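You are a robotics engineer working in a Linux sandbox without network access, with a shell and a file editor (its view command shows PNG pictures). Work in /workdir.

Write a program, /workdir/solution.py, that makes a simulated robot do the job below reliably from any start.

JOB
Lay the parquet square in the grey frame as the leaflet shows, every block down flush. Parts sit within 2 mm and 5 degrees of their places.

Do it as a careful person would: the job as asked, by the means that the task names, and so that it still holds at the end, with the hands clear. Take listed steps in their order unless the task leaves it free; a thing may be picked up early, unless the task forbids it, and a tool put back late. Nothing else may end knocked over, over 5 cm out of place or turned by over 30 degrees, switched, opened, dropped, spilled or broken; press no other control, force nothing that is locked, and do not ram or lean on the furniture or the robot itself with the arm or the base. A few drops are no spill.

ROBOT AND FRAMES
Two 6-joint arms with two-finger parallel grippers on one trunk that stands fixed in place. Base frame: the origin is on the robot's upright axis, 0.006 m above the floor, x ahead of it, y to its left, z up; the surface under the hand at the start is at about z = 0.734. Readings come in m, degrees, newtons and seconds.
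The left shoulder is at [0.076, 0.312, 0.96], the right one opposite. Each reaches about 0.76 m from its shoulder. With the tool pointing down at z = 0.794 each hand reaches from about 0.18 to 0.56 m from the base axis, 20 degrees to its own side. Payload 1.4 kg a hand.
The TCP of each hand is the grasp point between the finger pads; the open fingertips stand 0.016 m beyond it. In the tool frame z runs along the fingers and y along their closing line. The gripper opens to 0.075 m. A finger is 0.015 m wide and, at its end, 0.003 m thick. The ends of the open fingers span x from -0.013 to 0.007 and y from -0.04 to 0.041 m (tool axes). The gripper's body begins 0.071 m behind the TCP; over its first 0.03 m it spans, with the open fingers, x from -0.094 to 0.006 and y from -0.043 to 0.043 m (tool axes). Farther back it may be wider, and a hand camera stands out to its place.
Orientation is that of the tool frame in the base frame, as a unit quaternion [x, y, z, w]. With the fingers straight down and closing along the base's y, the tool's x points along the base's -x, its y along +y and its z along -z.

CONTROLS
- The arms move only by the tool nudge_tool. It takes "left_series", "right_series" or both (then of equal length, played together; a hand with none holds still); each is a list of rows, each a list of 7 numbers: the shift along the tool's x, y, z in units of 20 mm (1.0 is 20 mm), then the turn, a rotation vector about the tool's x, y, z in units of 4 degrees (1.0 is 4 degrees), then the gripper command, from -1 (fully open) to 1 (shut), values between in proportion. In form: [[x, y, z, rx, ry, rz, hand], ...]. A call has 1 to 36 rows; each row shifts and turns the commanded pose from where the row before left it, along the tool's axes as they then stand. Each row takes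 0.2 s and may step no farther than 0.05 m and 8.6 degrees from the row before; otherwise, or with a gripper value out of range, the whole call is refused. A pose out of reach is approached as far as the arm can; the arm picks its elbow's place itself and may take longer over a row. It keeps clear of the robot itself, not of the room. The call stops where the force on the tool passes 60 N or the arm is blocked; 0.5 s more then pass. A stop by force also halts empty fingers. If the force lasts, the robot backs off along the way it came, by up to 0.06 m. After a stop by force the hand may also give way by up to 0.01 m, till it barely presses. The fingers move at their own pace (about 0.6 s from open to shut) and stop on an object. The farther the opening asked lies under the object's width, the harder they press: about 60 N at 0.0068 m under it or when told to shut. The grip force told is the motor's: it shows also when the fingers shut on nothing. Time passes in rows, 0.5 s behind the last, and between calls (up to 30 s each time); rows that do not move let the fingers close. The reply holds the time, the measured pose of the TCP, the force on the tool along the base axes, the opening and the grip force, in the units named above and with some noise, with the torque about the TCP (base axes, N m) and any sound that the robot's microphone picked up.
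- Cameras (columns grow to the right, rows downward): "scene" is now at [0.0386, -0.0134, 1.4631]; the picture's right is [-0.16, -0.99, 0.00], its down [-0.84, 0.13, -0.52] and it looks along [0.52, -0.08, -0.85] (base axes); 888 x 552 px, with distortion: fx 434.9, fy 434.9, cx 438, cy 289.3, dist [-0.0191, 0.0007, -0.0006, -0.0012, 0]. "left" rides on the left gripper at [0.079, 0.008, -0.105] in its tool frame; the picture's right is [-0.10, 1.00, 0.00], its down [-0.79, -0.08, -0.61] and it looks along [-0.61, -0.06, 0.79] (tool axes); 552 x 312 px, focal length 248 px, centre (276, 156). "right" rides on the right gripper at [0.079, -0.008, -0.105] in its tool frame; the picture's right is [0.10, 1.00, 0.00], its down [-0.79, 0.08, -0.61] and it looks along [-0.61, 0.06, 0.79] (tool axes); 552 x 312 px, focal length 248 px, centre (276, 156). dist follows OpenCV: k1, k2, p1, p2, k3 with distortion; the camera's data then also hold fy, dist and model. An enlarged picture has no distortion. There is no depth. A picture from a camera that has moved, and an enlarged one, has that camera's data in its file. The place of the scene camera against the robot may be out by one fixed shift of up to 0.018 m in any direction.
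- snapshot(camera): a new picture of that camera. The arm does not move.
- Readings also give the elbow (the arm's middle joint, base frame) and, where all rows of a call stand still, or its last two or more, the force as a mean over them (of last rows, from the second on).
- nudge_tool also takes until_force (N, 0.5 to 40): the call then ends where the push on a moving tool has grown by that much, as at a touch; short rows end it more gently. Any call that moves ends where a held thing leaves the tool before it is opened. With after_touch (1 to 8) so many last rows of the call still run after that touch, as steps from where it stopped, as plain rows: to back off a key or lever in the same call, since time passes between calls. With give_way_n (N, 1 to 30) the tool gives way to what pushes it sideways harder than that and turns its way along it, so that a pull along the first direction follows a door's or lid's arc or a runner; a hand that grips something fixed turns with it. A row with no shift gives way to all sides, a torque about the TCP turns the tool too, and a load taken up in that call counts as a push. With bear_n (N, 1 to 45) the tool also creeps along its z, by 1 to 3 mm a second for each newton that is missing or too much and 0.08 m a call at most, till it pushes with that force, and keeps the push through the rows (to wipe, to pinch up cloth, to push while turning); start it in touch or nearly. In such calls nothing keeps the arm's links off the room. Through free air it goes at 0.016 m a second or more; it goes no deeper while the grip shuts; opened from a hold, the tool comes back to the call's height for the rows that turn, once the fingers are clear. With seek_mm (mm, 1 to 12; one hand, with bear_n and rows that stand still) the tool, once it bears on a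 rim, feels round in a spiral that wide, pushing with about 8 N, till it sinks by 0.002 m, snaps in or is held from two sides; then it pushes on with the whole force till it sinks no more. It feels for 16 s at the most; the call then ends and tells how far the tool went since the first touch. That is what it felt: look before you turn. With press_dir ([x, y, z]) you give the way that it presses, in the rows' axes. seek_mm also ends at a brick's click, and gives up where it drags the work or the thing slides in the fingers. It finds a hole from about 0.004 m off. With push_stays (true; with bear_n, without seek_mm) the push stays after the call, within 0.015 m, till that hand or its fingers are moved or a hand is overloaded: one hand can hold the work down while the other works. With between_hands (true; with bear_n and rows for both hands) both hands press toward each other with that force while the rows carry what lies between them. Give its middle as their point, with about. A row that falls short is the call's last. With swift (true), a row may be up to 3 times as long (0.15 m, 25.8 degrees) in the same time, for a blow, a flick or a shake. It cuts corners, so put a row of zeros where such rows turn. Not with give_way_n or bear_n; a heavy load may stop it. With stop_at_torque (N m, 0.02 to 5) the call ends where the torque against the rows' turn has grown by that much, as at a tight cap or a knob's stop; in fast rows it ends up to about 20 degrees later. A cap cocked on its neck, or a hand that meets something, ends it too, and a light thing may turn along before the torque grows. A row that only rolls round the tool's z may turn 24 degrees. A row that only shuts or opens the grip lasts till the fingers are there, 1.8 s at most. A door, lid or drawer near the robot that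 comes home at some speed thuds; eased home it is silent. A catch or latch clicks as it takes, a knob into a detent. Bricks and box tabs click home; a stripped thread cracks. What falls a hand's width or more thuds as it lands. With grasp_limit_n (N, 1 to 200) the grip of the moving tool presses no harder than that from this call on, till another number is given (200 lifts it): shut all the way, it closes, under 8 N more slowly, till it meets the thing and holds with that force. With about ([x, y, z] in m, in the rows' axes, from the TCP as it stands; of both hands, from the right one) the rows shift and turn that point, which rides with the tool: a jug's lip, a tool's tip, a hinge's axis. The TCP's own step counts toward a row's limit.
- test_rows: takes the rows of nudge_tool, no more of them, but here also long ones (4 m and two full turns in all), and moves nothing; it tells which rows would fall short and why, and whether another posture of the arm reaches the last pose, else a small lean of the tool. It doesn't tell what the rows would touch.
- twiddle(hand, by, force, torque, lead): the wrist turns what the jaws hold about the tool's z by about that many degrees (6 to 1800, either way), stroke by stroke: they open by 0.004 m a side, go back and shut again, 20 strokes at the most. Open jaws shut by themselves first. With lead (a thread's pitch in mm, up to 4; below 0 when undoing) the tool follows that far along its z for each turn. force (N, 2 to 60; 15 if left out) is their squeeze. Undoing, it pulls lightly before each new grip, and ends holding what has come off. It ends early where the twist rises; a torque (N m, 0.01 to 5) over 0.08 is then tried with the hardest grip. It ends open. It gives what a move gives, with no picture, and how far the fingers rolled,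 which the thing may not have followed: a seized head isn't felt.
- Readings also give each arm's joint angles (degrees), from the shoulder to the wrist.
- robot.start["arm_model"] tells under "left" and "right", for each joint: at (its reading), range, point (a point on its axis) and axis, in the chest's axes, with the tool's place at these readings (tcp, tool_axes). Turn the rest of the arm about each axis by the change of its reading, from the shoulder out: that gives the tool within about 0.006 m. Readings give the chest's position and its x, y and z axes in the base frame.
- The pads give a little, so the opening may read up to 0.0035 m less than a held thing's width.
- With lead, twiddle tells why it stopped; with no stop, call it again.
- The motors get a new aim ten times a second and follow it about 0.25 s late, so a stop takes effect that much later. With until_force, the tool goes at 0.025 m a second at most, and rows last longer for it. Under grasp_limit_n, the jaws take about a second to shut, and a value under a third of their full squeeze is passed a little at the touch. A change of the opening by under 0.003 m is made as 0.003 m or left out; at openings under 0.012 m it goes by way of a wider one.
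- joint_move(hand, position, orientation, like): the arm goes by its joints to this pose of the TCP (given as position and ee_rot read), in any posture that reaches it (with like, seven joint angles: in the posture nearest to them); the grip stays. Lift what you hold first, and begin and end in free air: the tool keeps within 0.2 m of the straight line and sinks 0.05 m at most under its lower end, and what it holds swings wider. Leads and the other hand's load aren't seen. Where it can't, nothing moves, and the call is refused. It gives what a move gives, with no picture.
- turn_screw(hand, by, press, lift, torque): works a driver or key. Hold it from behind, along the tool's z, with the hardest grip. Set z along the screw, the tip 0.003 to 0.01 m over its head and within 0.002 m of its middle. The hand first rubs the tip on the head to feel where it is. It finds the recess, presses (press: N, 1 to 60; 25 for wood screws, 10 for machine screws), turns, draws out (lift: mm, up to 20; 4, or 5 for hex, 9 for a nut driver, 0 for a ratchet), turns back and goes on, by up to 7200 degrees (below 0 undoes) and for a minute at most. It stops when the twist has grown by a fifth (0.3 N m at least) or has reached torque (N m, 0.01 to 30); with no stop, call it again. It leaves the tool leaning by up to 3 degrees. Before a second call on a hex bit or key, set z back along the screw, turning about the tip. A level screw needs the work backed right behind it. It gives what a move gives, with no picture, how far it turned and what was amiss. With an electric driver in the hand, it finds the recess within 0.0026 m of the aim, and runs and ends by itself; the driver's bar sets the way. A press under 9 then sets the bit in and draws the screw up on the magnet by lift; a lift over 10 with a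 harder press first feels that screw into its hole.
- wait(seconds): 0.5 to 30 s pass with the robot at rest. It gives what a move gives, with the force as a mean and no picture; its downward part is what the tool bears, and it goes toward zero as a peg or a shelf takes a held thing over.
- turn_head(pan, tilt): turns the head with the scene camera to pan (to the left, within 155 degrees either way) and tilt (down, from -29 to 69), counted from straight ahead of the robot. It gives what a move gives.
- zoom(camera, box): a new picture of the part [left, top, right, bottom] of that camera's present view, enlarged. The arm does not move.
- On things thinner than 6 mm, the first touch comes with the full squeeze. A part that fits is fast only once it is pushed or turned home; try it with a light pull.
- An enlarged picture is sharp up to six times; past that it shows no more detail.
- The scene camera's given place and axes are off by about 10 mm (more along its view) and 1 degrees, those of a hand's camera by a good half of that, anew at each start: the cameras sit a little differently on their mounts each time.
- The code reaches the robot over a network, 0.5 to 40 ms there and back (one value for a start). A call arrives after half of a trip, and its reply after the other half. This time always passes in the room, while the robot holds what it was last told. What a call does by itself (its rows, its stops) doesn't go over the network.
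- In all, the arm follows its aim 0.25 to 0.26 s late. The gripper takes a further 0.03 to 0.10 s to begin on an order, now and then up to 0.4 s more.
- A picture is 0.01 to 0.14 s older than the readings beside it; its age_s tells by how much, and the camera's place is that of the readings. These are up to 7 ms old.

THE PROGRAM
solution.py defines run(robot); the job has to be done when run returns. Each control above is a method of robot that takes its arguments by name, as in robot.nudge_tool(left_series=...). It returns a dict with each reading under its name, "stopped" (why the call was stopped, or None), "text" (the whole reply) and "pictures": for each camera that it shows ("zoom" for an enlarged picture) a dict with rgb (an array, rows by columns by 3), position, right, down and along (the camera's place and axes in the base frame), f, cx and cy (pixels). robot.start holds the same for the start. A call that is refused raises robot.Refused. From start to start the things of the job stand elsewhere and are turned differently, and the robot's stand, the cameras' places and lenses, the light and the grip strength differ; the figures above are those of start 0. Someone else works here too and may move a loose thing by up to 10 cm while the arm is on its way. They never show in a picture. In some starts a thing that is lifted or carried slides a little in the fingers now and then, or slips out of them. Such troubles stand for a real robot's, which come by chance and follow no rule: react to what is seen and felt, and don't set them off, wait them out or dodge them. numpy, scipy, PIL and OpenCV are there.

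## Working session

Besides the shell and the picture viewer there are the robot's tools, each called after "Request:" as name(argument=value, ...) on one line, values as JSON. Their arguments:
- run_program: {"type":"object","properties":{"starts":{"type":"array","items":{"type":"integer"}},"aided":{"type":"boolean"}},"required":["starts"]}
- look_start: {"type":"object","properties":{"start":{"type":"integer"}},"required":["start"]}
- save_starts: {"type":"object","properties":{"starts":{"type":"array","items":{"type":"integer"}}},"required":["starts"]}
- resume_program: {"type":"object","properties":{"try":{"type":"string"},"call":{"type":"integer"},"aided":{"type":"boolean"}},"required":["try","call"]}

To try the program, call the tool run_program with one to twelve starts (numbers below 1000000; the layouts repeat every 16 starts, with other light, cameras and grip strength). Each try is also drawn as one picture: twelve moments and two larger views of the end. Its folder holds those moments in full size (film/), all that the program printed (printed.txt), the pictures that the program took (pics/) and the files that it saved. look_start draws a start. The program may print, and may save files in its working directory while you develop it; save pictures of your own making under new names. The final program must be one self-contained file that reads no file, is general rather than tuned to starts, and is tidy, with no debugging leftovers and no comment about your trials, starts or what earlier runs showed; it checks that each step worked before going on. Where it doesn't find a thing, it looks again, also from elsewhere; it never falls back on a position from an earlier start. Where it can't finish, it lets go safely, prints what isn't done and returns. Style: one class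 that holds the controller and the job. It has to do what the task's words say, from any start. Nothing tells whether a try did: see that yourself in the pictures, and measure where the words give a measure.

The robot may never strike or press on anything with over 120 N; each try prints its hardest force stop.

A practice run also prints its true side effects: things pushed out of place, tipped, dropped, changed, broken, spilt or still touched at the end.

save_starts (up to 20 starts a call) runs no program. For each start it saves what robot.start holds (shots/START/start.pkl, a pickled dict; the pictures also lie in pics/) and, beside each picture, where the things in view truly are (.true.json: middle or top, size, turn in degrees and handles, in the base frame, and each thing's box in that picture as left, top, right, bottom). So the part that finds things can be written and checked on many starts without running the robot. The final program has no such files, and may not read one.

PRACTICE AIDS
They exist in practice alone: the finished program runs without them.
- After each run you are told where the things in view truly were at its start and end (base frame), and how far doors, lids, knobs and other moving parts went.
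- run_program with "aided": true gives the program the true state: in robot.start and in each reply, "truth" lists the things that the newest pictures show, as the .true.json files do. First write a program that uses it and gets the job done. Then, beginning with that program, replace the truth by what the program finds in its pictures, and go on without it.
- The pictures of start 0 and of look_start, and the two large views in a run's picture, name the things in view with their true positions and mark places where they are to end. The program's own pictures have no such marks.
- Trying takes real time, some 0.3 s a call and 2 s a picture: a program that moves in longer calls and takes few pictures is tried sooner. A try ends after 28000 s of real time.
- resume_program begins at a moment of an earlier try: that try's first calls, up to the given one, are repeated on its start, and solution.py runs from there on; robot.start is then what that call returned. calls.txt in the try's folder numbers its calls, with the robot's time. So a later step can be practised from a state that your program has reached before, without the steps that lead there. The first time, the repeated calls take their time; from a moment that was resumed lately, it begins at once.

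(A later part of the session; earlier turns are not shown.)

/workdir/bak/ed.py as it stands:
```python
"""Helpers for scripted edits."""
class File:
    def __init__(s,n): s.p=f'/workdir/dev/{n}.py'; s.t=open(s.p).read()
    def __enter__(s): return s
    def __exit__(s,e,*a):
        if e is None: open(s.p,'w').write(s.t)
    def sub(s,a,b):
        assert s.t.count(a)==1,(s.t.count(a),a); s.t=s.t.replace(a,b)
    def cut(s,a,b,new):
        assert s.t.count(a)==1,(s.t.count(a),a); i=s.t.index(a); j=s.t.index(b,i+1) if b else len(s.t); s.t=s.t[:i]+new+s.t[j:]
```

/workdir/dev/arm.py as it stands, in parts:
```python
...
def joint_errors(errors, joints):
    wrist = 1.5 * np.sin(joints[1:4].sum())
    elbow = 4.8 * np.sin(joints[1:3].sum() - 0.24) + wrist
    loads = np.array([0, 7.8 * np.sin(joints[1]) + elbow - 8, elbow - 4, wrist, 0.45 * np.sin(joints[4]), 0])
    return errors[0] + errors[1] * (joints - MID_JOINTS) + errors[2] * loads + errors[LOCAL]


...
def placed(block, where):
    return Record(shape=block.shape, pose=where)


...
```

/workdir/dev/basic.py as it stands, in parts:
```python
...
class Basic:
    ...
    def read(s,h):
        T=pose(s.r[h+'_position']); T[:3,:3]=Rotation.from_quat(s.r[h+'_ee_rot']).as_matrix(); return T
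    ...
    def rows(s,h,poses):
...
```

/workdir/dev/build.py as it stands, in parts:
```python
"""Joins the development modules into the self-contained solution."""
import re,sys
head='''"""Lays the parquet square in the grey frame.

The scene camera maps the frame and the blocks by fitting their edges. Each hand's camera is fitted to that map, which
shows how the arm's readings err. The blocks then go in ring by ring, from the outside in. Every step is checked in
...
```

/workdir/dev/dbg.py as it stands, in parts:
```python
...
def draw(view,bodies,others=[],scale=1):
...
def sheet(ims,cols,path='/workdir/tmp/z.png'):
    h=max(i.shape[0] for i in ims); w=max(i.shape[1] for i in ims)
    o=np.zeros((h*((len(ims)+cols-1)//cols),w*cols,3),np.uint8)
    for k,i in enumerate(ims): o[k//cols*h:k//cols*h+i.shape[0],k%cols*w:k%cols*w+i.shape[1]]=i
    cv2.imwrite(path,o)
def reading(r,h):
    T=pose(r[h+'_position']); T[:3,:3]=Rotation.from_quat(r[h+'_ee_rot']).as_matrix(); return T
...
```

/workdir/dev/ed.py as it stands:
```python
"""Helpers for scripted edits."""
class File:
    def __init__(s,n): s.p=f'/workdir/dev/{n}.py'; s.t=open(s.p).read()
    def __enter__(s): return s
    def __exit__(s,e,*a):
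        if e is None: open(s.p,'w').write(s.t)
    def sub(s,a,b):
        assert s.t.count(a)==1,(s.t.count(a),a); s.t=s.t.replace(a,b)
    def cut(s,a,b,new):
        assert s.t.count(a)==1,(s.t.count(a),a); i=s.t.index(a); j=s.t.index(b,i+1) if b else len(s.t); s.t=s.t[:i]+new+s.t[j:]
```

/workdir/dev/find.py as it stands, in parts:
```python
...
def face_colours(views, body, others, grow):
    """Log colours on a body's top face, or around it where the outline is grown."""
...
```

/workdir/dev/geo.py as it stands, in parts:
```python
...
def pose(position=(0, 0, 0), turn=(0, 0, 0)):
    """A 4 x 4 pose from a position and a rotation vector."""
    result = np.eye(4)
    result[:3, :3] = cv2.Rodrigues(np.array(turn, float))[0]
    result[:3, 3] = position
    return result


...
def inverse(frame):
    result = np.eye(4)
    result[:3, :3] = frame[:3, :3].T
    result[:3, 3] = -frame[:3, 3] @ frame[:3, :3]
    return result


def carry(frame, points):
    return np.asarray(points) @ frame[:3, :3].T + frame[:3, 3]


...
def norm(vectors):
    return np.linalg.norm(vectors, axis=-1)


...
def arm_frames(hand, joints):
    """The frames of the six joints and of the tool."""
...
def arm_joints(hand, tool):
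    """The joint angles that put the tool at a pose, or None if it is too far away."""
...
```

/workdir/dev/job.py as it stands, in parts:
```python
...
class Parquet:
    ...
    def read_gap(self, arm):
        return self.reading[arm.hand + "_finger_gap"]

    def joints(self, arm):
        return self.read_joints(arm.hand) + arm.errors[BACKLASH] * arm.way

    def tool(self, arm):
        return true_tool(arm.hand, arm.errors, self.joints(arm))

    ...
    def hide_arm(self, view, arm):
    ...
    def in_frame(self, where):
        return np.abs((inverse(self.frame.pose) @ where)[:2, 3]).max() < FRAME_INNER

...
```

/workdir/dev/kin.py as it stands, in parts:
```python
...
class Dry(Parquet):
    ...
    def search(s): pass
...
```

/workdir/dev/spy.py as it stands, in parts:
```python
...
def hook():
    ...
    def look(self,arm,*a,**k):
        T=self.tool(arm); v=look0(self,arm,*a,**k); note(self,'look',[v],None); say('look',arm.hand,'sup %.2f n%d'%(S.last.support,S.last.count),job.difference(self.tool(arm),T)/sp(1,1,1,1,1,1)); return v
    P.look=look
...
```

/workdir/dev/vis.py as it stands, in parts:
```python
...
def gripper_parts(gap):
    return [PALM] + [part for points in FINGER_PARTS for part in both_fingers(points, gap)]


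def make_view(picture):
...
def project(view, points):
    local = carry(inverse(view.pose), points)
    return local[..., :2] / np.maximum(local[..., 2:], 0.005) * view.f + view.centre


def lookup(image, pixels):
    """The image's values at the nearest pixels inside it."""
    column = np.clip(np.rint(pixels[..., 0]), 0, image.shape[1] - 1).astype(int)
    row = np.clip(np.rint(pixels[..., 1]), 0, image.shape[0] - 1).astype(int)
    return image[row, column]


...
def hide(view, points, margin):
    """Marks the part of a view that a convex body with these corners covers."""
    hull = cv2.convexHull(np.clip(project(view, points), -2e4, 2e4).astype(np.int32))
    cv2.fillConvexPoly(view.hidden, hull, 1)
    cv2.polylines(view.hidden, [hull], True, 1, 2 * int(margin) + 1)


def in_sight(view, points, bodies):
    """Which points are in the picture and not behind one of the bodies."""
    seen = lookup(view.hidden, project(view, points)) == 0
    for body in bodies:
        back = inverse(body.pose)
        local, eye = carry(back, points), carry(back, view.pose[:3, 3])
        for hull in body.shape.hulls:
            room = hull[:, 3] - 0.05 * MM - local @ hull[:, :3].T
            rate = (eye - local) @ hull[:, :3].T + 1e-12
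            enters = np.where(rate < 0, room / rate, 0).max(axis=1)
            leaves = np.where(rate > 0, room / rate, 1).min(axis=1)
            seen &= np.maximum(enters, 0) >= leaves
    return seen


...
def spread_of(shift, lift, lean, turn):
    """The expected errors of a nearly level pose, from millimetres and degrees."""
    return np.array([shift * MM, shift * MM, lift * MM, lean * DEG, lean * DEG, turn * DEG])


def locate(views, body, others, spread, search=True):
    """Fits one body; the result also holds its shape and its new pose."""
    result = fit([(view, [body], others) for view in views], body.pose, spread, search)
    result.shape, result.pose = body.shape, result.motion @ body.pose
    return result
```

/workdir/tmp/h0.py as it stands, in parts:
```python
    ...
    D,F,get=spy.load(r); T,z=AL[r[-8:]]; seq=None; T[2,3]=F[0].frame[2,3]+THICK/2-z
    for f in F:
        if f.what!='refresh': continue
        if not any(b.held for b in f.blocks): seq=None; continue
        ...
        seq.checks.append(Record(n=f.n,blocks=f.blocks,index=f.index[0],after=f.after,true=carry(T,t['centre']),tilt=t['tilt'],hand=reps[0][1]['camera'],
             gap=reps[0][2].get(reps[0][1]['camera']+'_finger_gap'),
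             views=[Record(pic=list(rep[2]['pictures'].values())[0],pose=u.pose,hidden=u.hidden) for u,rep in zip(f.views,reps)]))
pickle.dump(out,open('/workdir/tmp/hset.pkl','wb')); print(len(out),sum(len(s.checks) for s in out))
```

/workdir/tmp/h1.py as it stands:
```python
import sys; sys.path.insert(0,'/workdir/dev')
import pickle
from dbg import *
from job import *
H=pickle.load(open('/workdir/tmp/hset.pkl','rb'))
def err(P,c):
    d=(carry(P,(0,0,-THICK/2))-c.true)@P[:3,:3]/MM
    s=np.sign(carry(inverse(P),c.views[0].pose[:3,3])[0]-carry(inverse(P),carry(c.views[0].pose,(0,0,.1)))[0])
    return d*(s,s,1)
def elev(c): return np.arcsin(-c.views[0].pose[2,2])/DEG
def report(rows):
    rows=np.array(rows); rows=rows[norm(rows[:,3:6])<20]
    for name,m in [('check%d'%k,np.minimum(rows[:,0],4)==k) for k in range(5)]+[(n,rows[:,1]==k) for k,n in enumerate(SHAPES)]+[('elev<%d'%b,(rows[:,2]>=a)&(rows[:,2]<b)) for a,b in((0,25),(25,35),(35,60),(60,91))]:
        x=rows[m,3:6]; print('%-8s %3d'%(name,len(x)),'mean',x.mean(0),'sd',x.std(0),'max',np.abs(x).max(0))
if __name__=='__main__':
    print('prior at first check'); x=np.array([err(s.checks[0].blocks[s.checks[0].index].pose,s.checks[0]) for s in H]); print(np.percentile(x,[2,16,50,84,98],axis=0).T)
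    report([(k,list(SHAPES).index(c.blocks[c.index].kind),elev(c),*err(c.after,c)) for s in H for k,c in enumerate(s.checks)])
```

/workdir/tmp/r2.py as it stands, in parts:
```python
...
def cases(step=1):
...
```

```bash
cd /workdir; cat > tmp/h2.py <<'EOF'
import sys; sys.path.insert(0,'/workdir/tmp')
from h1 import *
def views(c):
    vs=[]
    for u in c.views:
        v=make_view(dict(u.pic,rgb=cv2.imdecode(u.pic['rgb'],1))); v.pose=u.pose; v.hidden=cv2.imdecode(u.hidden,0); vs.append(v)
    return vs
def parts(s,c):
    B=[Record(**vars(b),shape=SHAPES[b.kind]) for b in c.blocks]; b=B.pop(c.index); return views(c),b,[Record(shape=FRAME,pose=s.frame)]+B
if __name__=='__main__':
  mode=sys.argv[1]; rows=[]; sups=[]
  for i,s in enumerate(H):
    for k,c in enumerate(s.checks):
        V,b,O=parts(s,c)
        if k==0: hold=inverse(V[0].pose)@b.pose
        b.pose=V[0].pose@hold
        f=locate(V,b,O,np.array([3,.7,2,20,30,20])*MM if k==0 else spread_of(1,1,.7,.5))
        if f.support<.75:
            g=locate(V,b,O,np.array([6,.7,4,20,90,20])*MM)
            if g.support>f.support+.15: f=g
        if k==0 or mode=='chain': hold=inverse(V[0].pose)@f.pose
        e=err(f.pose,c); rows.append((k,list(SHAPES).index(b.kind),elev(c),*e)); sups.append(f.support)
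        if (np.abs(e).max()>2.3 or f.support<.7) and len(sys.argv)>2: print(i,k,s.run,c.n,b.kind,'el%.0f'%elev(c),'sup %.2f n%d'%(f.support,f.count),e.round(1),'prior',err(b.pose,c).round(1),'sd',(f.error[:3]/MM).round(1),'tilt',c.tilt,'%.1f'%(np.arccos(f.pose[2,2])/DEG),len(f.pairs))
  report(rows); print(np.percentile(sups,[0,1,5,50]))
EOF
python3 tmp/h2.py chain > tmp/o_1 & python3 tmp/h2.py anchor v > tmp/o_2; wait; cat tmp/o_1 tmp/o_2
```

```text
check0   127 mean [-0.15 -0.05  0.11] sd [0.73 0.41 0.76] max [4.08 1.07 3.34]
check1   112 mean [-0.12 -0.06  0.  ] sd [0.73 0.37 0.77] max [4.44 0.96 3.22]
check2   111 mean [-0.08 -0.05  0.09] sd [0.77 0.43 0.83] max [4.61 1.1  2.81]
check3    26 mean [-0.32  0.05  0.11] sd [1.19 0.45 0.58] max [3.92 0.91 1.44]
check4    55 mean [-0.55  0.07  0.16] sd [1.63 0.4  0.75] max [4.59 1.05 2.73]
oak      154 mean [-0.04 -0.06  0.2 ] sd [0.9  0.42 0.69] max [2.68 1.1  2.73]
walnut   138 mean [-0.65 -0.05 -0.17] sd [1.18 0.39 0.94] max [4.61 1.05 3.34]
maple    109 mean [0.19 0.01 0.34] sd [0.43 0.4  0.55] max [1.18 1.07 2.17]
cherry    30 mean [-0.17  0.06 -0.35] sd [0.28 0.44 0.37] max [0.72 1.05 1.03]
elev<25   69 mean [-0.32  0.09  0.01] sd [0.68 0.4  0.56] max [2.06 1.1  1.59]
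elev<35   87 mean [0.15 0.01 0.07] sd [0.85 0.4  0.69] max [2.68 1.03 1.9 ]
elev<60  213 mean [-0.25 -0.07  0.09] sd [1.05 0.39 0.91] max [4.61 1.07 3.34]
elev<91   62 mean [-0.29 -0.06  0.15] sd [0.85 0.44 0.53] max [2.67 1.03 1.89]
[0.54 0.81 0.88 1.  ]
8 0 6_start1 248 walnut el40 sup 1.00 n27 [-1.  -0.5 -2.5] prior [-0.2 -0.4  0.1] sd [0.3 0.2 0.8] tilt 0 1.2 1
8 1 6_start1 251 walnut el41 sup 1.00 n27 [-1.4 -0.2 -2.9] prior [-1.4 -0.2 -2.7] sd [0.2 0.1 0.6] tilt 1 0.1 1
8 2 6_start1 254 walnut el40 sup 0.96 n25 [-1.3 -0.9 -2.8] prior [-1.1 -0.9 -2.2] sd [0.2 0.1 0.6] tilt 1 0.6 1
18 0 6_start1 508 cherry el19 sup 0.54 n7 [0.  1.1 0.2] prior [ 0.6  1.6 -0.9] sd [0.9 0.4 0.5] tilt 8 0.9 1
22 3 _start12 105 oak el68 sup 1.00 n14 [-2.7  0.1  0.6] prior [-2.6  0.1  0.6] sd [1.  0.1 0.5] tilt 1 0.6 1
22 8 _start12 120 oak el68 sup 1.00 n14 [-2.5  0.5 -0.1] prior [-2.5  0.5 -0.2] sd [1.  0.1 0.5] tilt 0 0.9 1
29 0 _start12 317 walnut el52 sup 1.00 n29 [-0.2 -0.5 -3.3] prior [ 0.3 -0.3 -0.5] sd [0.2 0.3 0.4] tilt 0 2.1 2
29 1 _start12 320 walnut el50 sup 0.92 n23 [-0.1 -0.2 -3.2] prior [ 0.2 -0.2 -3.1] sd [0.2 0.2 0.5] tilt 2 0.4 2
29 2 _start12 323 walnut el50 sup 0.95 n18 [-0.1 -0.3 -2.4] prior [-0.5 -0.4 -2.7] sd [0.2 0.2 0.7] tilt 2 0.4 1
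43 0 6_start9 280 walnut el53 sup 1.00 n17 [-4.1 -0.  -0.4] prior [-4.2 -0.1 -1.9] sd [3.  0.2 1. ] tilt 1 1.4 1
43 1 6_start9 283 walnut el52 sup 1.00 n17 [-4.4 -0.3 -0.2] prior [-4.4 -0.3 -0.5] sd [1.  0.1 0.7] tilt 1 0.3 1
43 2 6_start9 286 walnut el51 sup 1.00 n18 [-4.6  0.2  0.3] prior [-4.7  0.2 -0.3] sd [1.  0.1 0.7] tilt 1 0.2 1
43 3 6_start9 289 walnut el50 sup 1.00 n18 [-4.   0.3  0.1] prior [-4.   0.3 -0.5] sd [1.  0.1 0.7] tilt 1 0.8 1
43 4 6_start9 292 walnut el50 sup 1.00 n18 [-4.2 -0.2  0.7] prior [-4.2 -0.2  0.2] sd [1.  0.1 0.7] tilt 1 0.6 1
43 5 6_start9 295 walnut el50 sup 1.00 n18 [-4.7 -0.   0.9] prior [-4.7 -0.   0.2] sd [1.  0.1 0.7] tilt 1 0.9 1
43 6 6_start9 298 walnut el50 sup 1.00 n18 [-4.1 -0.5  0.9] prior [-4.2 -0.4  0.2] sd [1.  0.1 0.7] tilt 1 0.9 1
43 7 6_start9 301 walnut el50 sup 1.00 n18 [-4.4  0.1  1. ] prior [-4.5  0.1  0.3] sd [1.  0.1 0.7] tilt 1 1.2 1
43 8 6_start9 304 walnut el50 sup 1.00 n18 [-4.5 -0.3  0.4] prior [-4.6 -0.3 -0.3] sd [1.  0.1 0.7] tilt 1 1.6 1
50 4 _start10 91 oak el40 sup 0.97 n33 [0.6 0.2 2.7] prior [-0.1  0.3  2.5] sd [0.3 0.1 0.2] tilt 1 0.4 2
82 1 8_start5 103 oak el30 sup 0.92 n24 [ 2.7 -0.1  0.7] prior [ 2.6 -0.2  0.7] sd [0.2 0.1 0.2] tilt 0 0.5 1
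82 2 8_start5 106 oak el29 sup 0.93 n25 [2.6 1.  1.6] prior [2.5 1.  1.5] sd [0.2 0.1 0.2] tilt 0 0.4 1
82 3 8_start5 109 oak el29 sup 0.92 n24 [2.3 0.4 0.7] prior [2.4 0.4 0.7] sd [0.2 0.1 0.2] tilt 0 0.3 1
82 4 8_start5 112 oak el30 sup 0.96 n26 [2.5 0.2 1.1] prior [2.4 0.2 1. ] sd [0.2 0.1 0.2] tilt 0 0.4 1
82 8 8_start5 124 oak el29 sup 0.96 n24 [2.3 0.  0.3] prior [ 2.8 -0.1  0.2] sd [0.2 0.1 0.2] tilt 1 1.1 1
91 5 8_start6 81 oak el52 sup 0.98 n48 [-1.  -0.2 -2.5] prior [-1.2 -0.2 -2.5] sd [0.2 0.1 0.5] tilt 3 1.6 2
120 4 8_start8 234 walnut el56 sup 1.00 n16 [-2.3 -0.6 -2.2] prior [-0.8 -0.5 -0.3] sd [0.5 0.3 1.9] tilt 4 0.9 1
check0   127 mean [-0.15 -0.05  0.11] sd [0.73 0.41 0.76] max [4.08 1.07 3.34]
check1   112 mean [-0.12 -0.06  0.  ] sd [0.73 0.37 0.77] max [4.44 0.96 3.22]
check2   111 mean [-0.08 -0.04  0.08] sd [0.78 0.45 0.84] max [4.62 1.29 2.77]
check3    26 mean [-0.25  0.02  0.07] sd [1.11 0.43 0.65] max [3.95 0.93 1.98]
check4    55 mean [-0.5   0.    0.05] sd [1.66 0.4  0.85] max [4.65 0.97 2.73]
oak      154 mean [-0.02 -0.07  0.18] sd [0.92 0.42 0.74] max [2.68 1.04 2.73]
walnut   138 mean [-0.61 -0.07 -0.19] sd [1.17 0.39 0.94] max [4.65 1.12 3.34]
maple    109 mean [0.17 0.   0.33] sd [0.43 0.43 0.55] max [1.18 1.29 2.21]
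cherry    30 mean [-0.19  0.1  -0.35] sd [0.27 0.41 0.4 ] max [0.72 1.05 1.03]
elev<25   69 mean [-0.27  0.05  0.03] sd [0.62 0.4  0.56] max [1.9  1.05 1.59]
elev<35   87 mean [0.18 0.03 0.11] sd [0.89 0.43 0.68] max [2.68 1.29 1.9 ]
elev<60  213 mean [-0.25 -0.08  0.04] sd [1.04 0.39 0.94] max [4.65 1.12 3.34]
elev<91   62 mean [-0.28 -0.07  0.13] sd [0.84 0.45 0.53] max [2.66 1.12 1.96]
[0.54 0.79 0.88 1.  ]
```

```bash
cd /workdir; cat > tmp/h3.py <<'EOF'
import sys; sys.path.insert(0,'/workdir/tmp')
from h2 import *
ims=[]
for a in sys.argv[1:]:
    i,k=map(int,a.split(':')); s=H[i]; c=s.checks[k]; V,b,O=parts(s,c)
    for v in V:
        im=cv2.resize(draw(v,[placed(b,c.after)],O),(480,280),interpolation=cv2.INTER_AREA); cv2.putText(im,a,(5,20),0,.6,(0,0,255),2); ims.append(im)
sheet(ims,4)
for i,s in enumerate(H):
    c=s.checks[0]; e=err(c.blocks[c.index].pose,c)
    if np.abs(e).max()>1.9 and len(sys.argv)>6: print(i,s.run,c.n,c.blocks[c.index].kind,'el%.0f'%elev(c),e.round(1),c.tilt)
EOF
python3 tmp/h3.py 43:1 22:3 82:1 8:1 120:4 18:0
```

```text
20 _start12 50 oak el40 [ 0.4 -0.2  4.5] 2
22 _start12 96 oak el63 [ 0.4 -0.5  2.1] 5
35 6_start9 51 oak el19 [-0.1 -0.   2.4] 4
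37 6_start9 100 oak el52 [-2.3 -0.4  5.6] 1
38 6_start9 116 oak el41 [-0.5 -0.2  5.3] 0
43 6_start9 280 walnut el53 [-4.2 -0.1 -1.9] 1
51 _start10 106 oak el20 [1.9 0.2 0.6] 1
84 8_start5 170 oak el64 [0.6 0.6 2.1] 3
93 8_start6 118 oak el53 [ 0.5 -0.4  7.8] 0
99 8_start6 288 maple el20 [-2.5  0.1  0.2] 1
103 8_start6 393 cherry el20 [2.  0.6 0.8] 0
112 8_start7 223 walnut el84 [-0.7  0.4 -2.3] 0
114 8_start8 81 oak el41 [-0.1  0.3  2.6] 0
117 8_start8 137 oak el53 [ 2.9 -0.7  1.1] 0
122 8_start8 285 maple el19 [-2.2 -0.5 -0.3] 1
```

View /workdir/tmp/z.png

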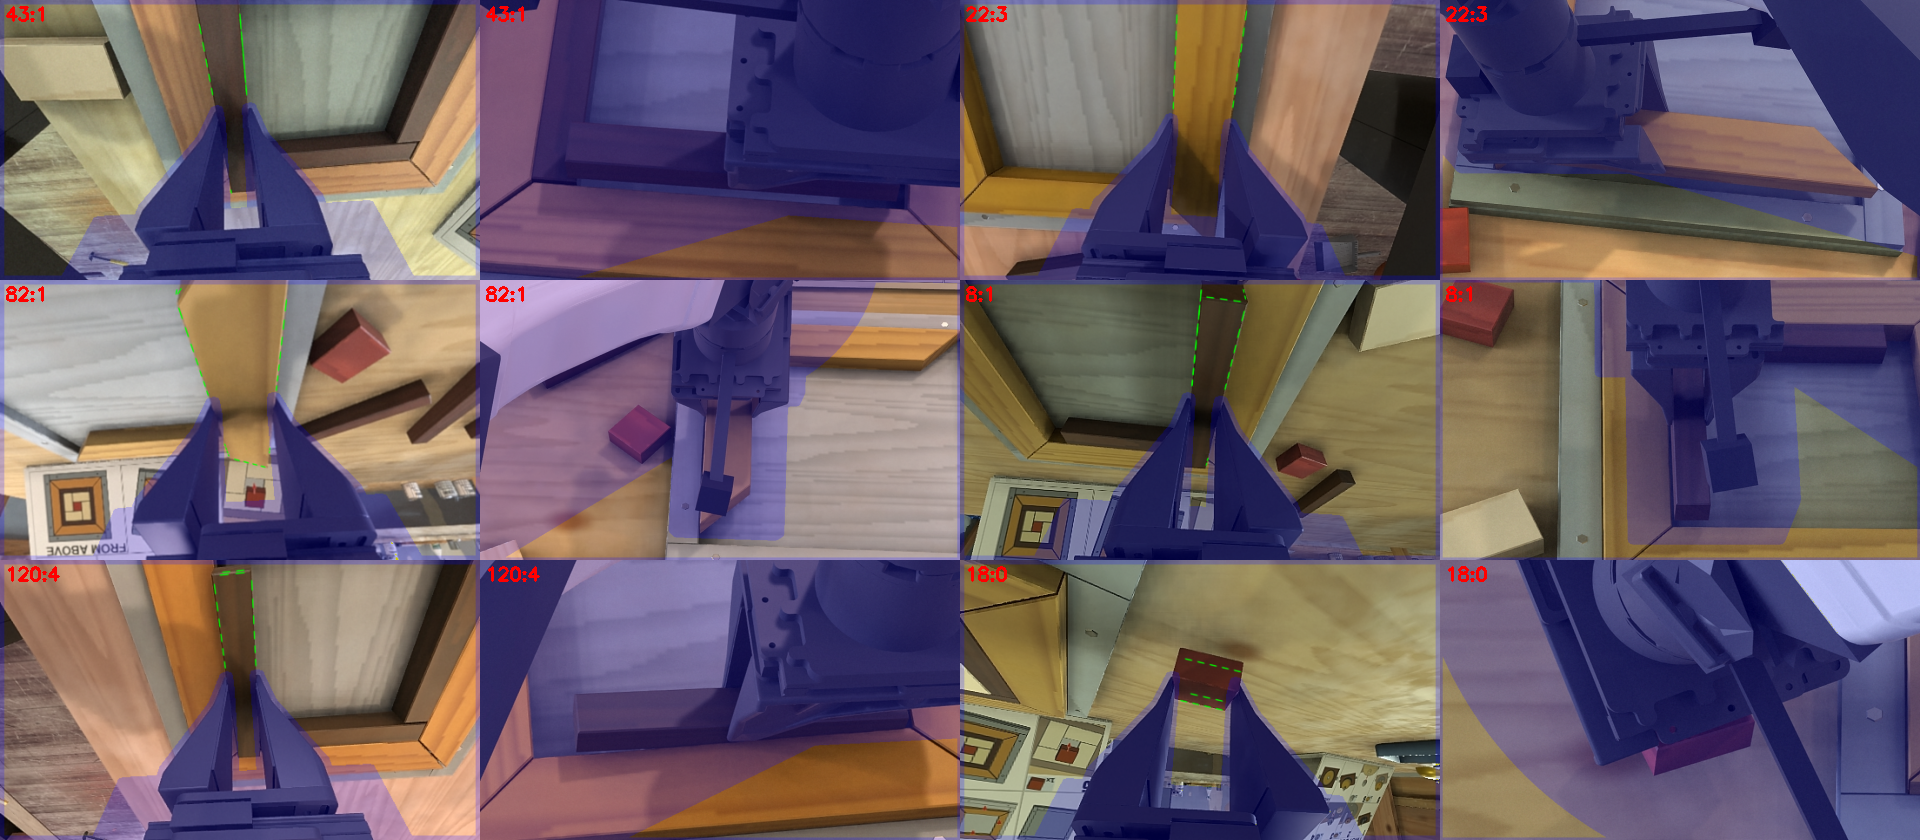

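```bash
cd /workdir/dev && python3 - <<'EOF'
from ed import File
with File('vis') as f:
    f.sub('''def in_sight(view''','''def hide_covered(view, block):
    """Marks the part of a view in which something grey, such as the arm, covers a block."""
    inside = Record(pose=view.pose, f=view.f, centre=view.centre, hidden=0 * view.hidden)
    hide(inside, carry(block.pose, block.shape.corners), 0)
    red, _, blue = cv2.split(cv2.blur(view.image, (5, 5)) + 8)
    millimetre = MM * view.f / norm(block.pose[:3, 3] - view.pose[:3, 3])
    clear = ndimage.distance_transform_edt(inside.hidden & (red < 1.2 * blue)) < 2 * millimetre
    if not clear.all():
        view.hidden |= ndimage.distance_transform_edt(clear) < 6 * millimetre


def in_sight(view''')
EOF
cd ..; python3 - <<'EOF'
t=open('/workdir/tmp/h2.py').read()
t=t.replace("b=B.pop(c.index); return views(c),b,","b=B.pop(c.index); V=views(c)\n    for v in V[1:]: v.hidden[5:-5,5:-5]=0; hide_covered(v,b)\n    return V,b,")
open('/workdir/tmp/h2.py','w').write(t)
EOF
python3 tmp/h2.py chain v > tmp/o_1 & python3 tmp/h3.py 43:1 22:3 82:1 8:1 120:4 > /dev/null; wait; cat tmp/o_1
```

```text
6 0 6_start1 204 walnut el19 sup 0.64 n14 [ 0.4 -0.3 -0.7] prior [ 1.4 -0.1 -0.5] sd [0.4 0.4 1. ] tilt 0 0.3 2
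6 1 6_start1 207 walnut el19 sup 0.67 n14 [ 0.2 -0.3 -0.2] prior [ 0.4 -0.4 -0.1] sd [0.3 0.3 0.6] tilt 0 0.2 2
6 2 6_start1 210 walnut el20 sup 0.50 n5 [-0.5 -0.3  0.7] prior [-0.   0.1 -0.3] sd [1.  0.3 0.8] tilt 0 0.5 2
7 0 6_start1 229 walnut el20 sup 0.65 n15 [ 0.  -0.3  0.3] prior [-0.3 -0.3 -0.1] sd [0.3 0.3 1. ] tilt 1 1.1 2
28 2 _start12 298 walnut el20 sup 0.86 n12 [ 4.2  0.4 -0.9] prior [-0.4  0.2 -0.4] sd [0.5 0.5 1.5] tilt 0 0.4 2
30 0 _start12 345 maple el30 sup 0.60 n43 [0.4 0.2 0.6] prior [0.8 0.6 0.3] sd [0.2 0.1 0.3] tilt 1 0.8 2
30 1 _start12 348 maple el31 sup 0.69 n50 [-0.1 -0.1  0.8] prior [-0.2 -0.   0.7] sd [0.1 0.1 0.2] tilt 1 0.7 2
30 2 _start12 351 maple el31 sup 0.67 n50 [ 0.  -0.1  0.5] prior [ 0.5 -0.4  0.8] sd [0.1 0.1 0.2] tilt 1 0.9 2
32 2 _start12 405 maple el29 sup 0.60 n31 [0.7 0.  0.5] prior [-0.1  0.2 -0.1] sd [0.1 0.1 0.2] tilt 0 0.4 2
41 1 6_start9 225 walnut el40 sup 0.91 n40 [-1.   0.4 -3.1] prior [-0.8  0.4 -2.6] sd [0.3 0.2 0.7] tilt 0 0.4 2
41 2 6_start9 228 walnut el40 sup 0.88 n38 [-0.5  0.9 -2.7] prior [-0.8  1.1 -3.1] sd [0.3 0.2 0.7] tilt 0 0.6 2
50 4 _start10 91 oak el40 sup 0.95 n88 [0.7 0.2 2.8] prior [-0.   0.3  2.6] sd [0.1 0.1 0.2] tilt 1 0.6 2
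62 1 _start10 391 cherry el53 sup 0.69 n41 [-0.3  1.4 -0. ] prior [-0.5  1.3 -0.2] sd [0.3 0.  0.5] tilt 0 2.7 2
62 2 _start10 394 cherry el52 sup 0.62 n40 [ 0.2  0.7 -0.4] prior [ 0.3  1.  -0.4] sd [0.3 0.1 0.6] tilt 1 4.1 2
78 3 8_start4 479 cherry el12 sup 0.48 n10 [ 0.1 -0.5 -0.5] prior [-1.1 -1.5 -0.9] sd [0.2 0.2 0.2] tilt 8 8.6 2
86 2 8_start5 223 walnut el30 sup 0.67 n26 [-0.1 -0.3  0.4] prior [ 0.1 -0.4  0.5] sd [0.5 0.1 0.7] tilt 0 0.6 2
106 2 8_start7 87 oak el29 sup 0.63 n59 [ 0.1 -0.8 -1.3] prior [-0.2 -0.4 -0.8] sd [0.1 0.1 0.2] tilt 1 3.9 2
110 0 8_start7 177 walnut el40 sup 0.66 n75 [-1.4  0.7 -3.1] prior [ 0.5 -0.  -0.5] sd [0.5 0.2 0.8] tilt 1 0.7 2
110 1 8_start7 180 walnut el40 sup 0.66 n69 [-1.7  0.6 -3.5] prior [-1.8  0.6 -3.1] sd [0.5 0.1 0.7] tilt 1 0.5 2
110 2 8_start7 183 walnut el40 sup 0.70 n52 [-1.1  0.6 -2.3] prior [-1.9  0.9 -3.4] sd [0.5 0.1 0.7] tilt 1 1.0 2
112 0 8_start7 223 walnut el84 sup 0.69 n95 [ 0.9  0.  -0.9] prior [-0.7  0.4 -2.3] sd [0.2 0.1 0.2] tilt 0 0.2 2
112 1 8_start7 226 walnut el84 sup 0.68 n88 [ 0.1  0.1 -0.3] prior [ 0.9 -0.  -1.5] sd [0.2 0.1 0.3] tilt 0 3.5 2
112 2 8_start7 229 walnut el84 sup 0.62 n77 [-0.  -0.5 -0.2] prior [-0.3 -0.4  0.1] sd [0.2 0.1 0.3] tilt 0 3.9 2
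112 3 8_start7 232 walnut el86 sup 0.69 n93 [-0.4 -0.2 -0.3] prior [ 0.1 -0.5 -0.4] sd [0.2 0.1 0.2] tilt 3 2.5 2
112 4 8_start7 235 walnut el86 sup 0.67 n84 [-0.1  0.3 -0.5] prior [-0.   0.5 -0.9] sd [0.2 0.1 0.2] tilt 2 2.3 2
119 0 8_start8 194 walnut el29 sup 0.64 n54 [-0.2  0.4 -0.9] prior [ 0.4  0.4 -0.2] sd [0.2 0.1 0.5] tilt 0 0.5 2
119 1 8_start8 197 walnut el29 sup 0.61 n52 [-0.5 -0.  -1. ] prior [-0.1  0.1 -0.7] sd [0.2 0.1 0.5] tilt 0 0.3 2
119 2 8_start8 200 walnut el29 sup 0.59 n48 [-0.1 -0.4 -0.6] prior [-0.9 -0.5 -1.1] sd [0.2 0.1 0.5] tilt 0 0.8 2
123 0 8_start8 314 maple el39 sup 0.53 n63 [ 0.3 -0.5  0. ] prior [-0.4 -0.5 -0.6] sd [0.2 0.1 0.3] tilt 1 0.6 2
123 1 8_start8 317 maple el40 sup 0.53 n61 [0.5 0.5 0.7] prior [0.3 0.5 0.5] sd [0.3 0.1 0.5] tilt 0 2.4 2
123 2 8_start8 320 maple el40 sup 0.47 n50 [ 0.5  0.1 -0. ] prior [ 1.  -0.1  0.5] sd [0.3 0.1 0.5] tilt 0 2.6 2
123 3 8_start8 323 maple el48 sup 0.55 n56 [-0.2  0.8 -0.3] prior [-0.4  0.9 -0.1] sd [0.3 0.1 0.4] tilt 8 8.2 2
123 4 8_start8 326 maple el39 sup 0.49 n62 [ 0.8 -0.1  1.3] prior [ 0.6 -0.1  0.9] sd [0.3 0.1 0.4] tilt 1 3.0 2
124 2 8_start8 355 maple el40 sup 0.85 n73 [ 3.1 -0.3 -6.1] prior [ 0.7 -0.6  0.9] sd [0.5 0.1 0.5] tilt 0 12.4 2
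126 0 8_start8 402 cherry el39 sup 0.70 n85 [0.3 0.  0.2] prior [-0.2 -0.2  0.1] sd [0.2 0.  0.3] tilt 1 0.9 2
check0   127 mean [-0.02 -0.05  0.02] sd [0.55 0.41 0.68] max [1.72 1.03 3.11]
check1   112 mean [-0.   -0.04 -0.04] sd [0.49 0.39 0.71] max [1.73 1.36 3.47]
check2   111 mean [ 0.09 -0.07 -0.04] sd [0.68 0.44 0.94] max [4.18 1.36 6.12]
check3    26 mean [ 0.06 -0.02  0.05] sd [0.44 0.47 0.62] max [0.89 0.91 1.49]
check4    55 mean [ 0.01 -0.05  0.19] sd [0.64 0.36 0.77] max [1.3  1.02 2.85]
oak      154 mean [ 0.06 -0.1   0.18] sd [0.53 0.42 0.73] max [1.54 1.02 2.85]
walnut   138 mean [-0.17 -0.02 -0.24] sd [0.66 0.4  0.81] max [4.18 1.22 3.47]
maple    109 mean [ 0.21 -0.02  0.14] sd [0.49 0.38 0.77] max [3.14 1.17 6.12]
cherry    30 mean [ 0.01 -0.06 -0.15] sd [0.41 0.55 0.4 ] max [1.02 1.36 1.16]
elev<25   69 mean [-0.04 -0.01  0.03] sd [0.72 0.41 0.54] max [4.18 1.36 1.5 ]
elev<35   87 mean [ 0.19 -0.04  0.09] sd [0.43 0.37 0.6 ] max [1.33 1.02 1.51]
elev<60  213 mean [-0.02 -0.05 -0.07] sd [0.59 0.43 0.93] max [3.14 1.36 6.12]
elev<91   62 mean [ 0.   -0.1   0.16] sd [0.48 0.43 0.56] max [1.24 1.01 1.53]
[0.47 0.53 0.67 0.88]
```

View /workdir/tmp/z.png

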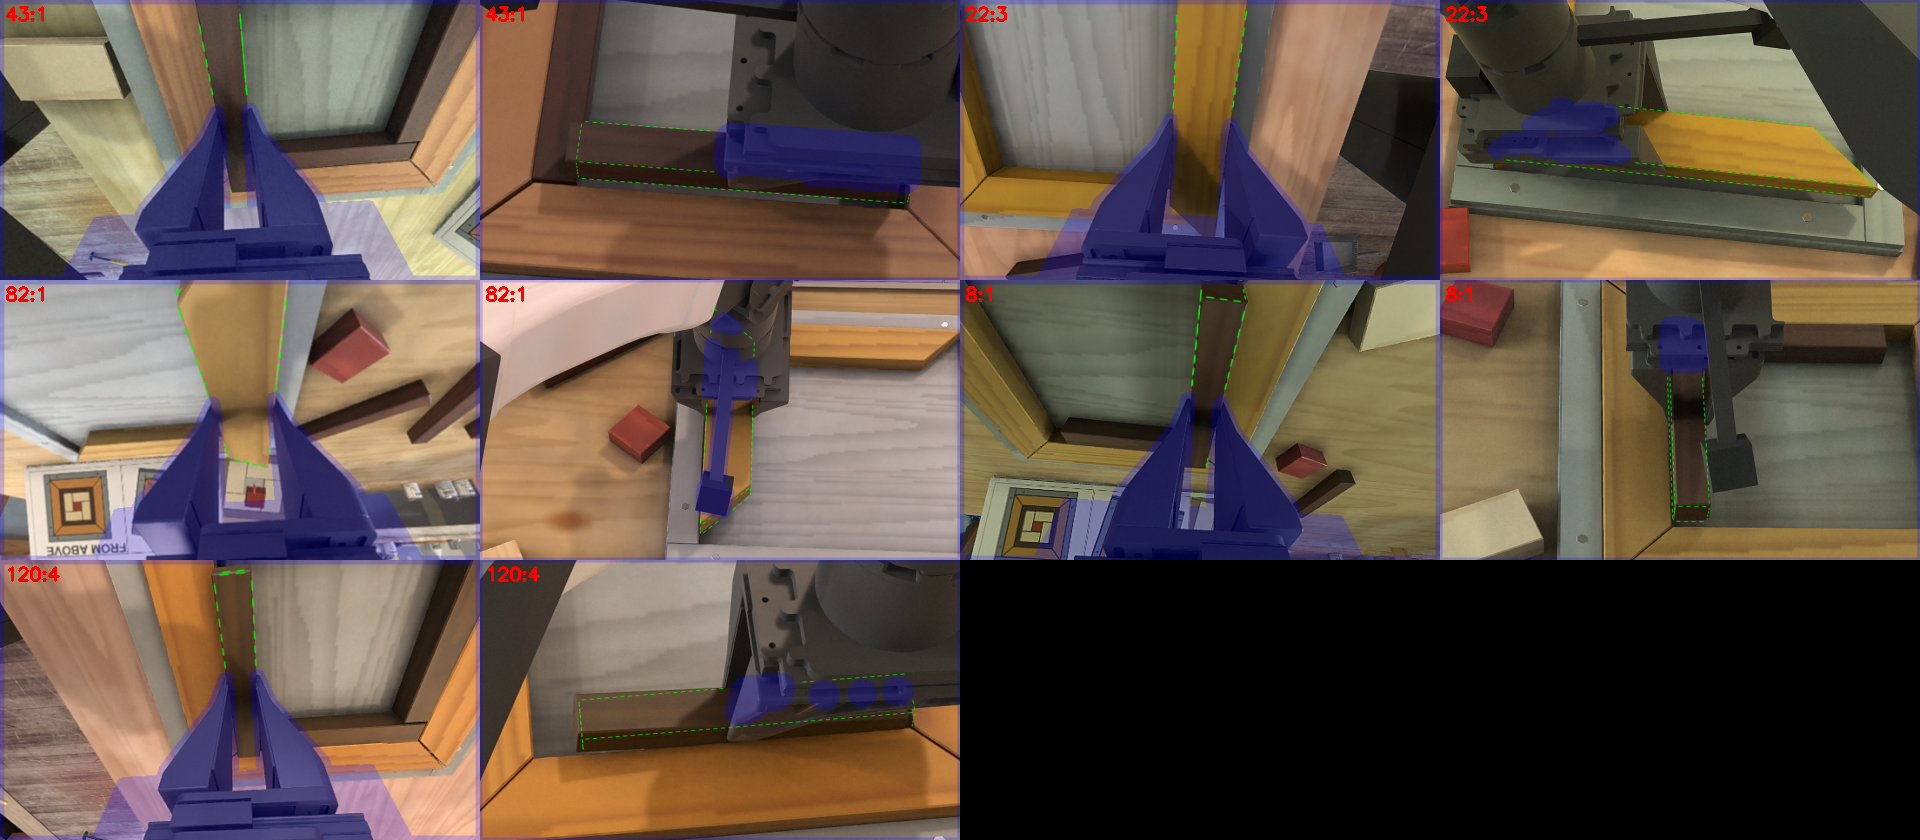

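```bash
cd /workdir; cat > tmp/h4.py <<'EOF'
import sys; sys.path.insert(0,'/workdir/tmp')
from h2 import *
def mount(hand):
    s=SIDE[hand]; c=pose((.079,.008*s,-.105)); c[:3,:3]=Rotation.from_matrix(np.c_[(-.1*s,1,0),(-.79,-.08*s,-.61),(-.61,-.06*s,.79)]).as_matrix(); return c
if __name__=='__main__':
  for run in sorted({s.run for s in H}):
    A=[]
    for s in H:
        if s.run!=run: continue
        c=s.checks[0]; V=views(c); tool=V[0].pose@inverse(mount(c.hand)); v=V[1]
        p=project(v,carry(tool,box((-60,-40,-20),(-20,0,20),(-75,)))); p=p[(p>0).all(1)&(p<v.hidden.shape[::-1]).all(1)]
        x=lookup(cv2.blur(v.image,(5,5))+8,p); A+=list(x[:,0]/x[:,2])
    print(run,'palm',np.percentile(A,[5,50,90,98]))
  del H[:]
  import r2
  C={}
  for r,v,j in r2.cases():
    for b in j.blocks:
        if j.in_frame(b.pose) and b.kind in('maple','walnut'):
            x=face_colours([v],b,[],-.005); C.setdefault((r.run,b.kind),[]).extend(np.exp(x[:,0]-x[:,2]))
  for k in sorted(C,key=lambda k:k[::-1]): print(k,np.percentile(C[k],[2,50]))
EOF
python3 tmp/h4.py
```

```text
6_start1 palm [1.01 1.1  1.22 1.25]
6_start9 palm [0.99 1.07 1.17 1.23]
8_start4 palm [1.03 1.1  1.21 1.29]
8_start5 palm [1.06 1.18 1.29 1.36]
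8_start6 palm [1.01 1.08 1.15 1.24]
8_start7 palm [1.1  1.17 1.3  1.32]
8_start8 palm [1.07 1.17 1.37 1.5 ]
_start10 palm [1.11 1.16 1.25 1.31]
_start12 palm [1.13 1.21 1.35 1.42]
('6_start1', 'maple') [1.32 1.35]
('6_start9', 'maple') [1.3  1.34]
('8_start4', 'maple') [1.34 1.42]
('8_start6', 'maple') [1.21 1.28]
('8_start8', 'maple') [1.35 1.42]
('_start10', 'maple') [1.17 1.25]
('_start12', 'maple') [1.55 1.66]
('6_start1', 'walnut') [1.44 1.53]
('6_start9', 'walnut') [1.39 1.49]
('8_start4', 'walnut') [1.75 1.9 ]
('8_start5', 'walnut') [1.61 1.76]
('8_start6', 'walnut') [1.44 1.53]
('8_start7', 'walnut') [1.68 1.79]
('8_start8', 'walnut') [1.7  1.88]
('_start10', 'walnut') [1.7  1.87]
('_start12', 'walnut') [1.52 1.62]
```

```bash
cd /workdir; python3 - <<'EOF'
t=open('/workdir/tmp/h0.py').read()
t=t.replace("    for f in F:\n","""    import re
    fm=[np.array(re.search(r'\\[(.*)\\]',l).group(1).split(),float)*sp(1,1,1,1,1,1) for l in open(r+'/trace.txt') if ' fingers ' in l]; FM={h:pose(m[:3],m[3:]) for h,m in zip(SIDE,fm)}
    for f in F:
""",1)
t=t.replace("pickle.dump(out","""        c=seq.checks[-1]; p=c.views[0].pic; v=make_view(dict(p,rgb=np.zeros((20,20,3)))); cam=inverse(FM[c.hand])@inverse(reading(reps[0][2],c.hand))@v.pose
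        c.tool=c.views[0].pose@inverse(cam); c.to_map=T
pickle.dump(out""")
open('/workdir/tmp/h0.py','w').write(t)
EOF
python3 tmp/h0.py runs/016_* runs/018_*; cat > tmp/h5.py <<'EOF'
import sys; sys.path.insert(0,'/workdir/tmp')
from h2 import *
import pickle
# space carving: a voxel of a link is empty if it is often seen as saturated wood colour
G={'upper':(1,np.mgrid[-90:91:6,-90:91:6,0:340:6]),'fore':(2,np.mgrid[-140:70:6,-90:91:6,-80:300:6]),'wrist':(3,np.mgrid[-80:81:4,-80:81:4,-50:130:4]),'tool':(6,np.mgrid[-130:130:3,-70:71:3,-200:-40:3])}
hit={k:np.zeros(g.shape[1:]) for k,(i,g) in G.items()}; tot={k:np.zeros(g.shape[1:]) for k,(i,g) in G.items()}
for s in H:
    c=s.checks[0]; v=views(c)[1]; q=arm_joints(c.hand,inverse(c.to_map)@c.tool)
    if q is None: continue
    L=[c.to_map@f for f in arm_frames(c.hand,q)]; im=cv2.blur(v.image,(5,5))+8; wood=im[...,0]>1.55*im[...,2]
    for k,(i,g) in G.items():
        p=project(v,carry(L[i],np.moveaxis(g,0,-1)*MM)); ok=(p>0).all(-1)&(p<v.hidden.shape[::-1]).all(-1)
        tot[k]+=ok; hit[k]+=ok&lookup(wood,p)
pickle.dump((G,hit,tot),open('/workdir/tmp/carve.pkl','wb'))
for k,(i,g) in G.items():
    solid=(hit[k]<=.06*tot[k])&(tot[k]>=8); print(k)
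    for z in range(0,g.shape[3],5):
        m=solid[:,:,z]
        lab,n=ndimage.label(m)
        if n: print('  z',g[2,0,0,z],[('x',int(g[0,:,:,z][lab==l].min()),int(g[0,:,:,z][lab==l].max()),'y',int(g[1,:,:,z][lab==l].min()),int(g[1,:,:,z][lab==l].max())) for l in range(1,n+1) if (lab==l).sum()>3],int(np.median(tot[k][:,:,z][m])))
EOF
python3 tmp/h5.py | tr -d "'"
```

```text
Traceback (most recent call last):
  File "/workdir/tmp/h0.py", line 24, in <module>
    c=seq.checks[-1]; p=c.views[0].pic; v=make_view(dict(p,rgb=np.zeros((20,20,3)))); cam=inverse(FM[c.hand])@inverse(reading(reps[0][2],c.hand))@v.pose
                                                                                                                      ~~~~~~~^^^^^^^^^^^^^^^^^^^
  File "/workdir/dev/dbg.py", line 20, in reading
    T=pose(r[h+'_position']); T[:3,:3]=Rotation.from_quat(r[h+'_ee_rot']).as_matrix(); return T
           ~^^^^^^^^^^^^^^^
KeyError: 'right_position'
Traceback (most recent call last):
  File "/workdir/tmp/h5.py", line 8, in <module>
    c=s.checks[0]; v=views(c)[1]; q=arm_joints(c.hand,inverse(c.to_map)@c.tool)
                                                              ^^^^^^^^
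AttributeError: 'types.SimpleNamespace' object has no attribute 'to_map'
```

```bash
cd /workdir; sed -i "s/reading(reps\[0\]\[2\],c.hand)/reading(D['log'][f.views[0].n-2][2],c.hand)/; s/gap=reps\[0\]\[2\].get/gap=D['log'][f.views[0].n-2][2].get/" tmp/h0.py; python3 tmp/h0.py runs/016_* runs/018_*; python3 tmp/h5.py | tr -d "'"
```

```text
127 431
upper
  z 240 [(x, 66, 84, y, -78, -72), (x, 78, 90, y, -6, 12)] 8
  z 270 [(x, 24, 90, y, -6, 42)] 10
  z 300 [] 8
  z 330 [(x, 60, 72, y, -6, 6)] 9
fore
  z 10 [(x, -20, -2, y, 54, 54)] 10
  z 40 [(x, -134, -122, y, -84, -72), (x, -116, -104, y, 66, 84), (x, -74, -62, y, 48, 54), (x, -14, 34, y, 30, 36)] 9
  z 70 [(x, -122, -110, y, 84, 90), (x, -110, -92, y, -66, -48), (x, -86, -62, y, 36, 48), (x, -50, -32, y, 12, 30), (x, -14, 58, y, -6, 12)] 9
  z 100 [(x, -128, -110, y, -90, -78), (x, -98, -14, y, -42, 54)] 10
  z 130 [(x, -116, -92, y, -90, -72), (x, -98, -92, y, -36, -24), (x, -92, -86, y, -48, -36), (x, -86, -20, y, -30, 36)] 12
  z 160 [(x, -98, -68, y, -90, -42), (x, -92, -80, y, -36, -24), (x, -80, -26, y, -36, 42)] 15
  z 190 [(x, -80, -20, y, -78, 42), (x, -14, 4, y, 54, 54)] 16
  z 220 [(x, -68, 22, y, -66, 60)] 17
  z 250 [(x, -68, 10, y, -54, 66)] 19
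  z 280 [(x, -56, 46, y, -36, 54)] 22
wrist
  z -50 [(x, 8, 16, y, 60, 76), (x, 16, 80, y, -56, 28), (x, 36, 44, y, -72, -64)] 11
  z -30 [(x, 4, 72, y, -64, 68)] 12
  z -10 [(x, -4, 60, y, -60, 60), (x, 68, 72, y, 48, 56)] 14
  z 10 [(x, -8, 72, y, -68, 64)] 18
  z 30 [(x, -20, 64, y, -64, 76), (x, 64, 68, y, 48, 56)] 23
  z 50 [(x, -28, 60, y, -56, 76)] 29
  z 70 [(x, -32, 52, y, -56, 68), (x, 36, 44, y, -44, -36)] 33
  z 90 [(x, -44, 56, y, -52, 64)] 41
  z 110 [(x, -56, 48, y, -40, 60)] 50
tool
  z -200 [(x, -85, -79, y, -67, -58), (x, -85, -70, y, 47, 68), (x, -79, 11, y, -40, 53), (x, -55, -46, y, -55, -49)] 16
  z -185 [(x, -85, -82, y, -67, -58), (x, -85, -73, y, 38, 68), (x, -82, 8, y, -43, 53), (x, -55, -49, y, -67, -52), (x, 14, 29, y, 11, 11)] 19
  z -170 [(x, -109, -82, y, -70, -46), (x, -91, 26, y, -52, 56), (x, -85, -76, y, 44, 68), (x, -58, -52, y, -70, -58)] 22
  z -155 [(x, -109, -88, y, -70, -40), (x, -94, 29, y, -67, 53), (x, -88, -79, y, 44, 68)] 27
  z -140 [(x, -106, 29, y, -67, 56), (x, -88, -82, y, 47, 65), (x, 89, 92, y, -1, 2)] 35
  z -125 [(x, -100, 23, y, -67, 62), (x, 77, 95, y, -1, 2)] 42
  z -110 [(x, -121, -121, y, 2, 11), (x, -100, -76, y, -64, -34), (x, -88, 14, y, -52, 59), (x, 77, 92, y, -1, -1)] 57
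  z -95 [(x, -94, -88, y, -55, -49), (x, -91, 5, y, -46, 53)] 69
  z -80 [(x, -91, 5, y, -43, 50)] 81
  z -65 [(x, -94, 5, y, -43, 44)] 90
  z -50 [(x, -91, 8, y, -37, 41)] 100
```

```bash
cd /workdir/dev && python3 - <<'EOF'
from ed import File
with File('vis') as f:
    f.cut('def hide_covered','def in_sight','')
    f.sub('HAND_CAMERA = box((0, 115), (-35, 35), (-145, -88))','HAND_CAMERA = [box((72, 100), (-17, 17), (-128, -98)), box((-15, 80), (-6, 6), (-125, -113))]')
with File('arm') as f:
    f.sub('''def grid(xs''','''def hide_arm(view, links, gap):
    """Marks the part of a view that an arm covers, given the frames of its joints and tool."""
    for part in gripper_parts(gap) + HAND_CAMERA:
        hide(view, carry(links[-1], part), MM * view.f)
    points = [link[:3, 3] for link in links[1:5]] + [carry(links[-1], (-WRIST_TO_TCP[0], 0, -0.11))]
    points.insert(2, carry(links[2], (FOREARM[0], 0, 0)))
    for first, last, radius in zip(points, points[1:], (0.055, 0.055, 0.04, 0.055, 0.04)):
        hide(view, np.array([first, last]), radius * view.f / norm((first + last) / 2 - view.pose[:3, 3]))


def grid(xs''')
with File('job') as f:
    f.cut('''        for arm in self.arms:
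            if not arm.parked:
                self.hide_arm''','    def scene_box','''        for arm in self.arms:
            if not arm.parked:
                links = arm_frames(arm.hand, self.joints(arm) + joint_errors(arm.errors, self.joints(arm)))
                hide_arm(view, [inverse(arm.from_map) @ link for link in links[:-1]] + [self.tool(arm)], self.read_gap(arm))
        return view

''')
EOF
cd ..; python3 - <<'EOF'
t=open('/workdir/tmp/h2.py').read()
t=t.replace("hide_covered(v,b)","hide_arm(v,[c.to_map@f for f in arm_frames(c.hand,arm_joints(c.hand,inverse(c.to_map)@c.tool))],c.gap)")
open('/workdir/tmp/h2.py','w').write(t)
EOF
python3 tmp/h2.py chain v > tmp/o_1 & python3 tmp/h3.py 43:1 22:3 82:1 8:1 123:1 > /dev/null; wait; cat tmp/o_1
```

```text
6 0 6_start1 204 walnut el19 sup 0.67 n10 [ 0.6 -1.  -0.2] prior [ 1.4 -0.1 -0.5] sd [0.4 0.4 1.2] tilt 0 0.3 2Traceback (most recent call last):
  File "/workdir/tmp/h2.py", line 25, in <module>
    if (np.abs(e).max()>2.3 or f.support<.7) and len(sys.argv)>2: print(i,k,s.run,c.n,b.kind,'el%.0f'%elev(c),'sup %.2f n%d'%(f.support,f.count),e.round(1),'prior',err(b.pose,c).round(1),'sd',(f.error[:3]/MM).round(1),'tilt',c.tilt,'%.1f'%(np.arccos(f.pose[2,2])/DEG),len(f.pairs))
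                                                                                                                                                                                                                                                                                ^^^^^^^
AttributeError: 'types.SimpleNamespace' object has no attribute 'pairs'
```

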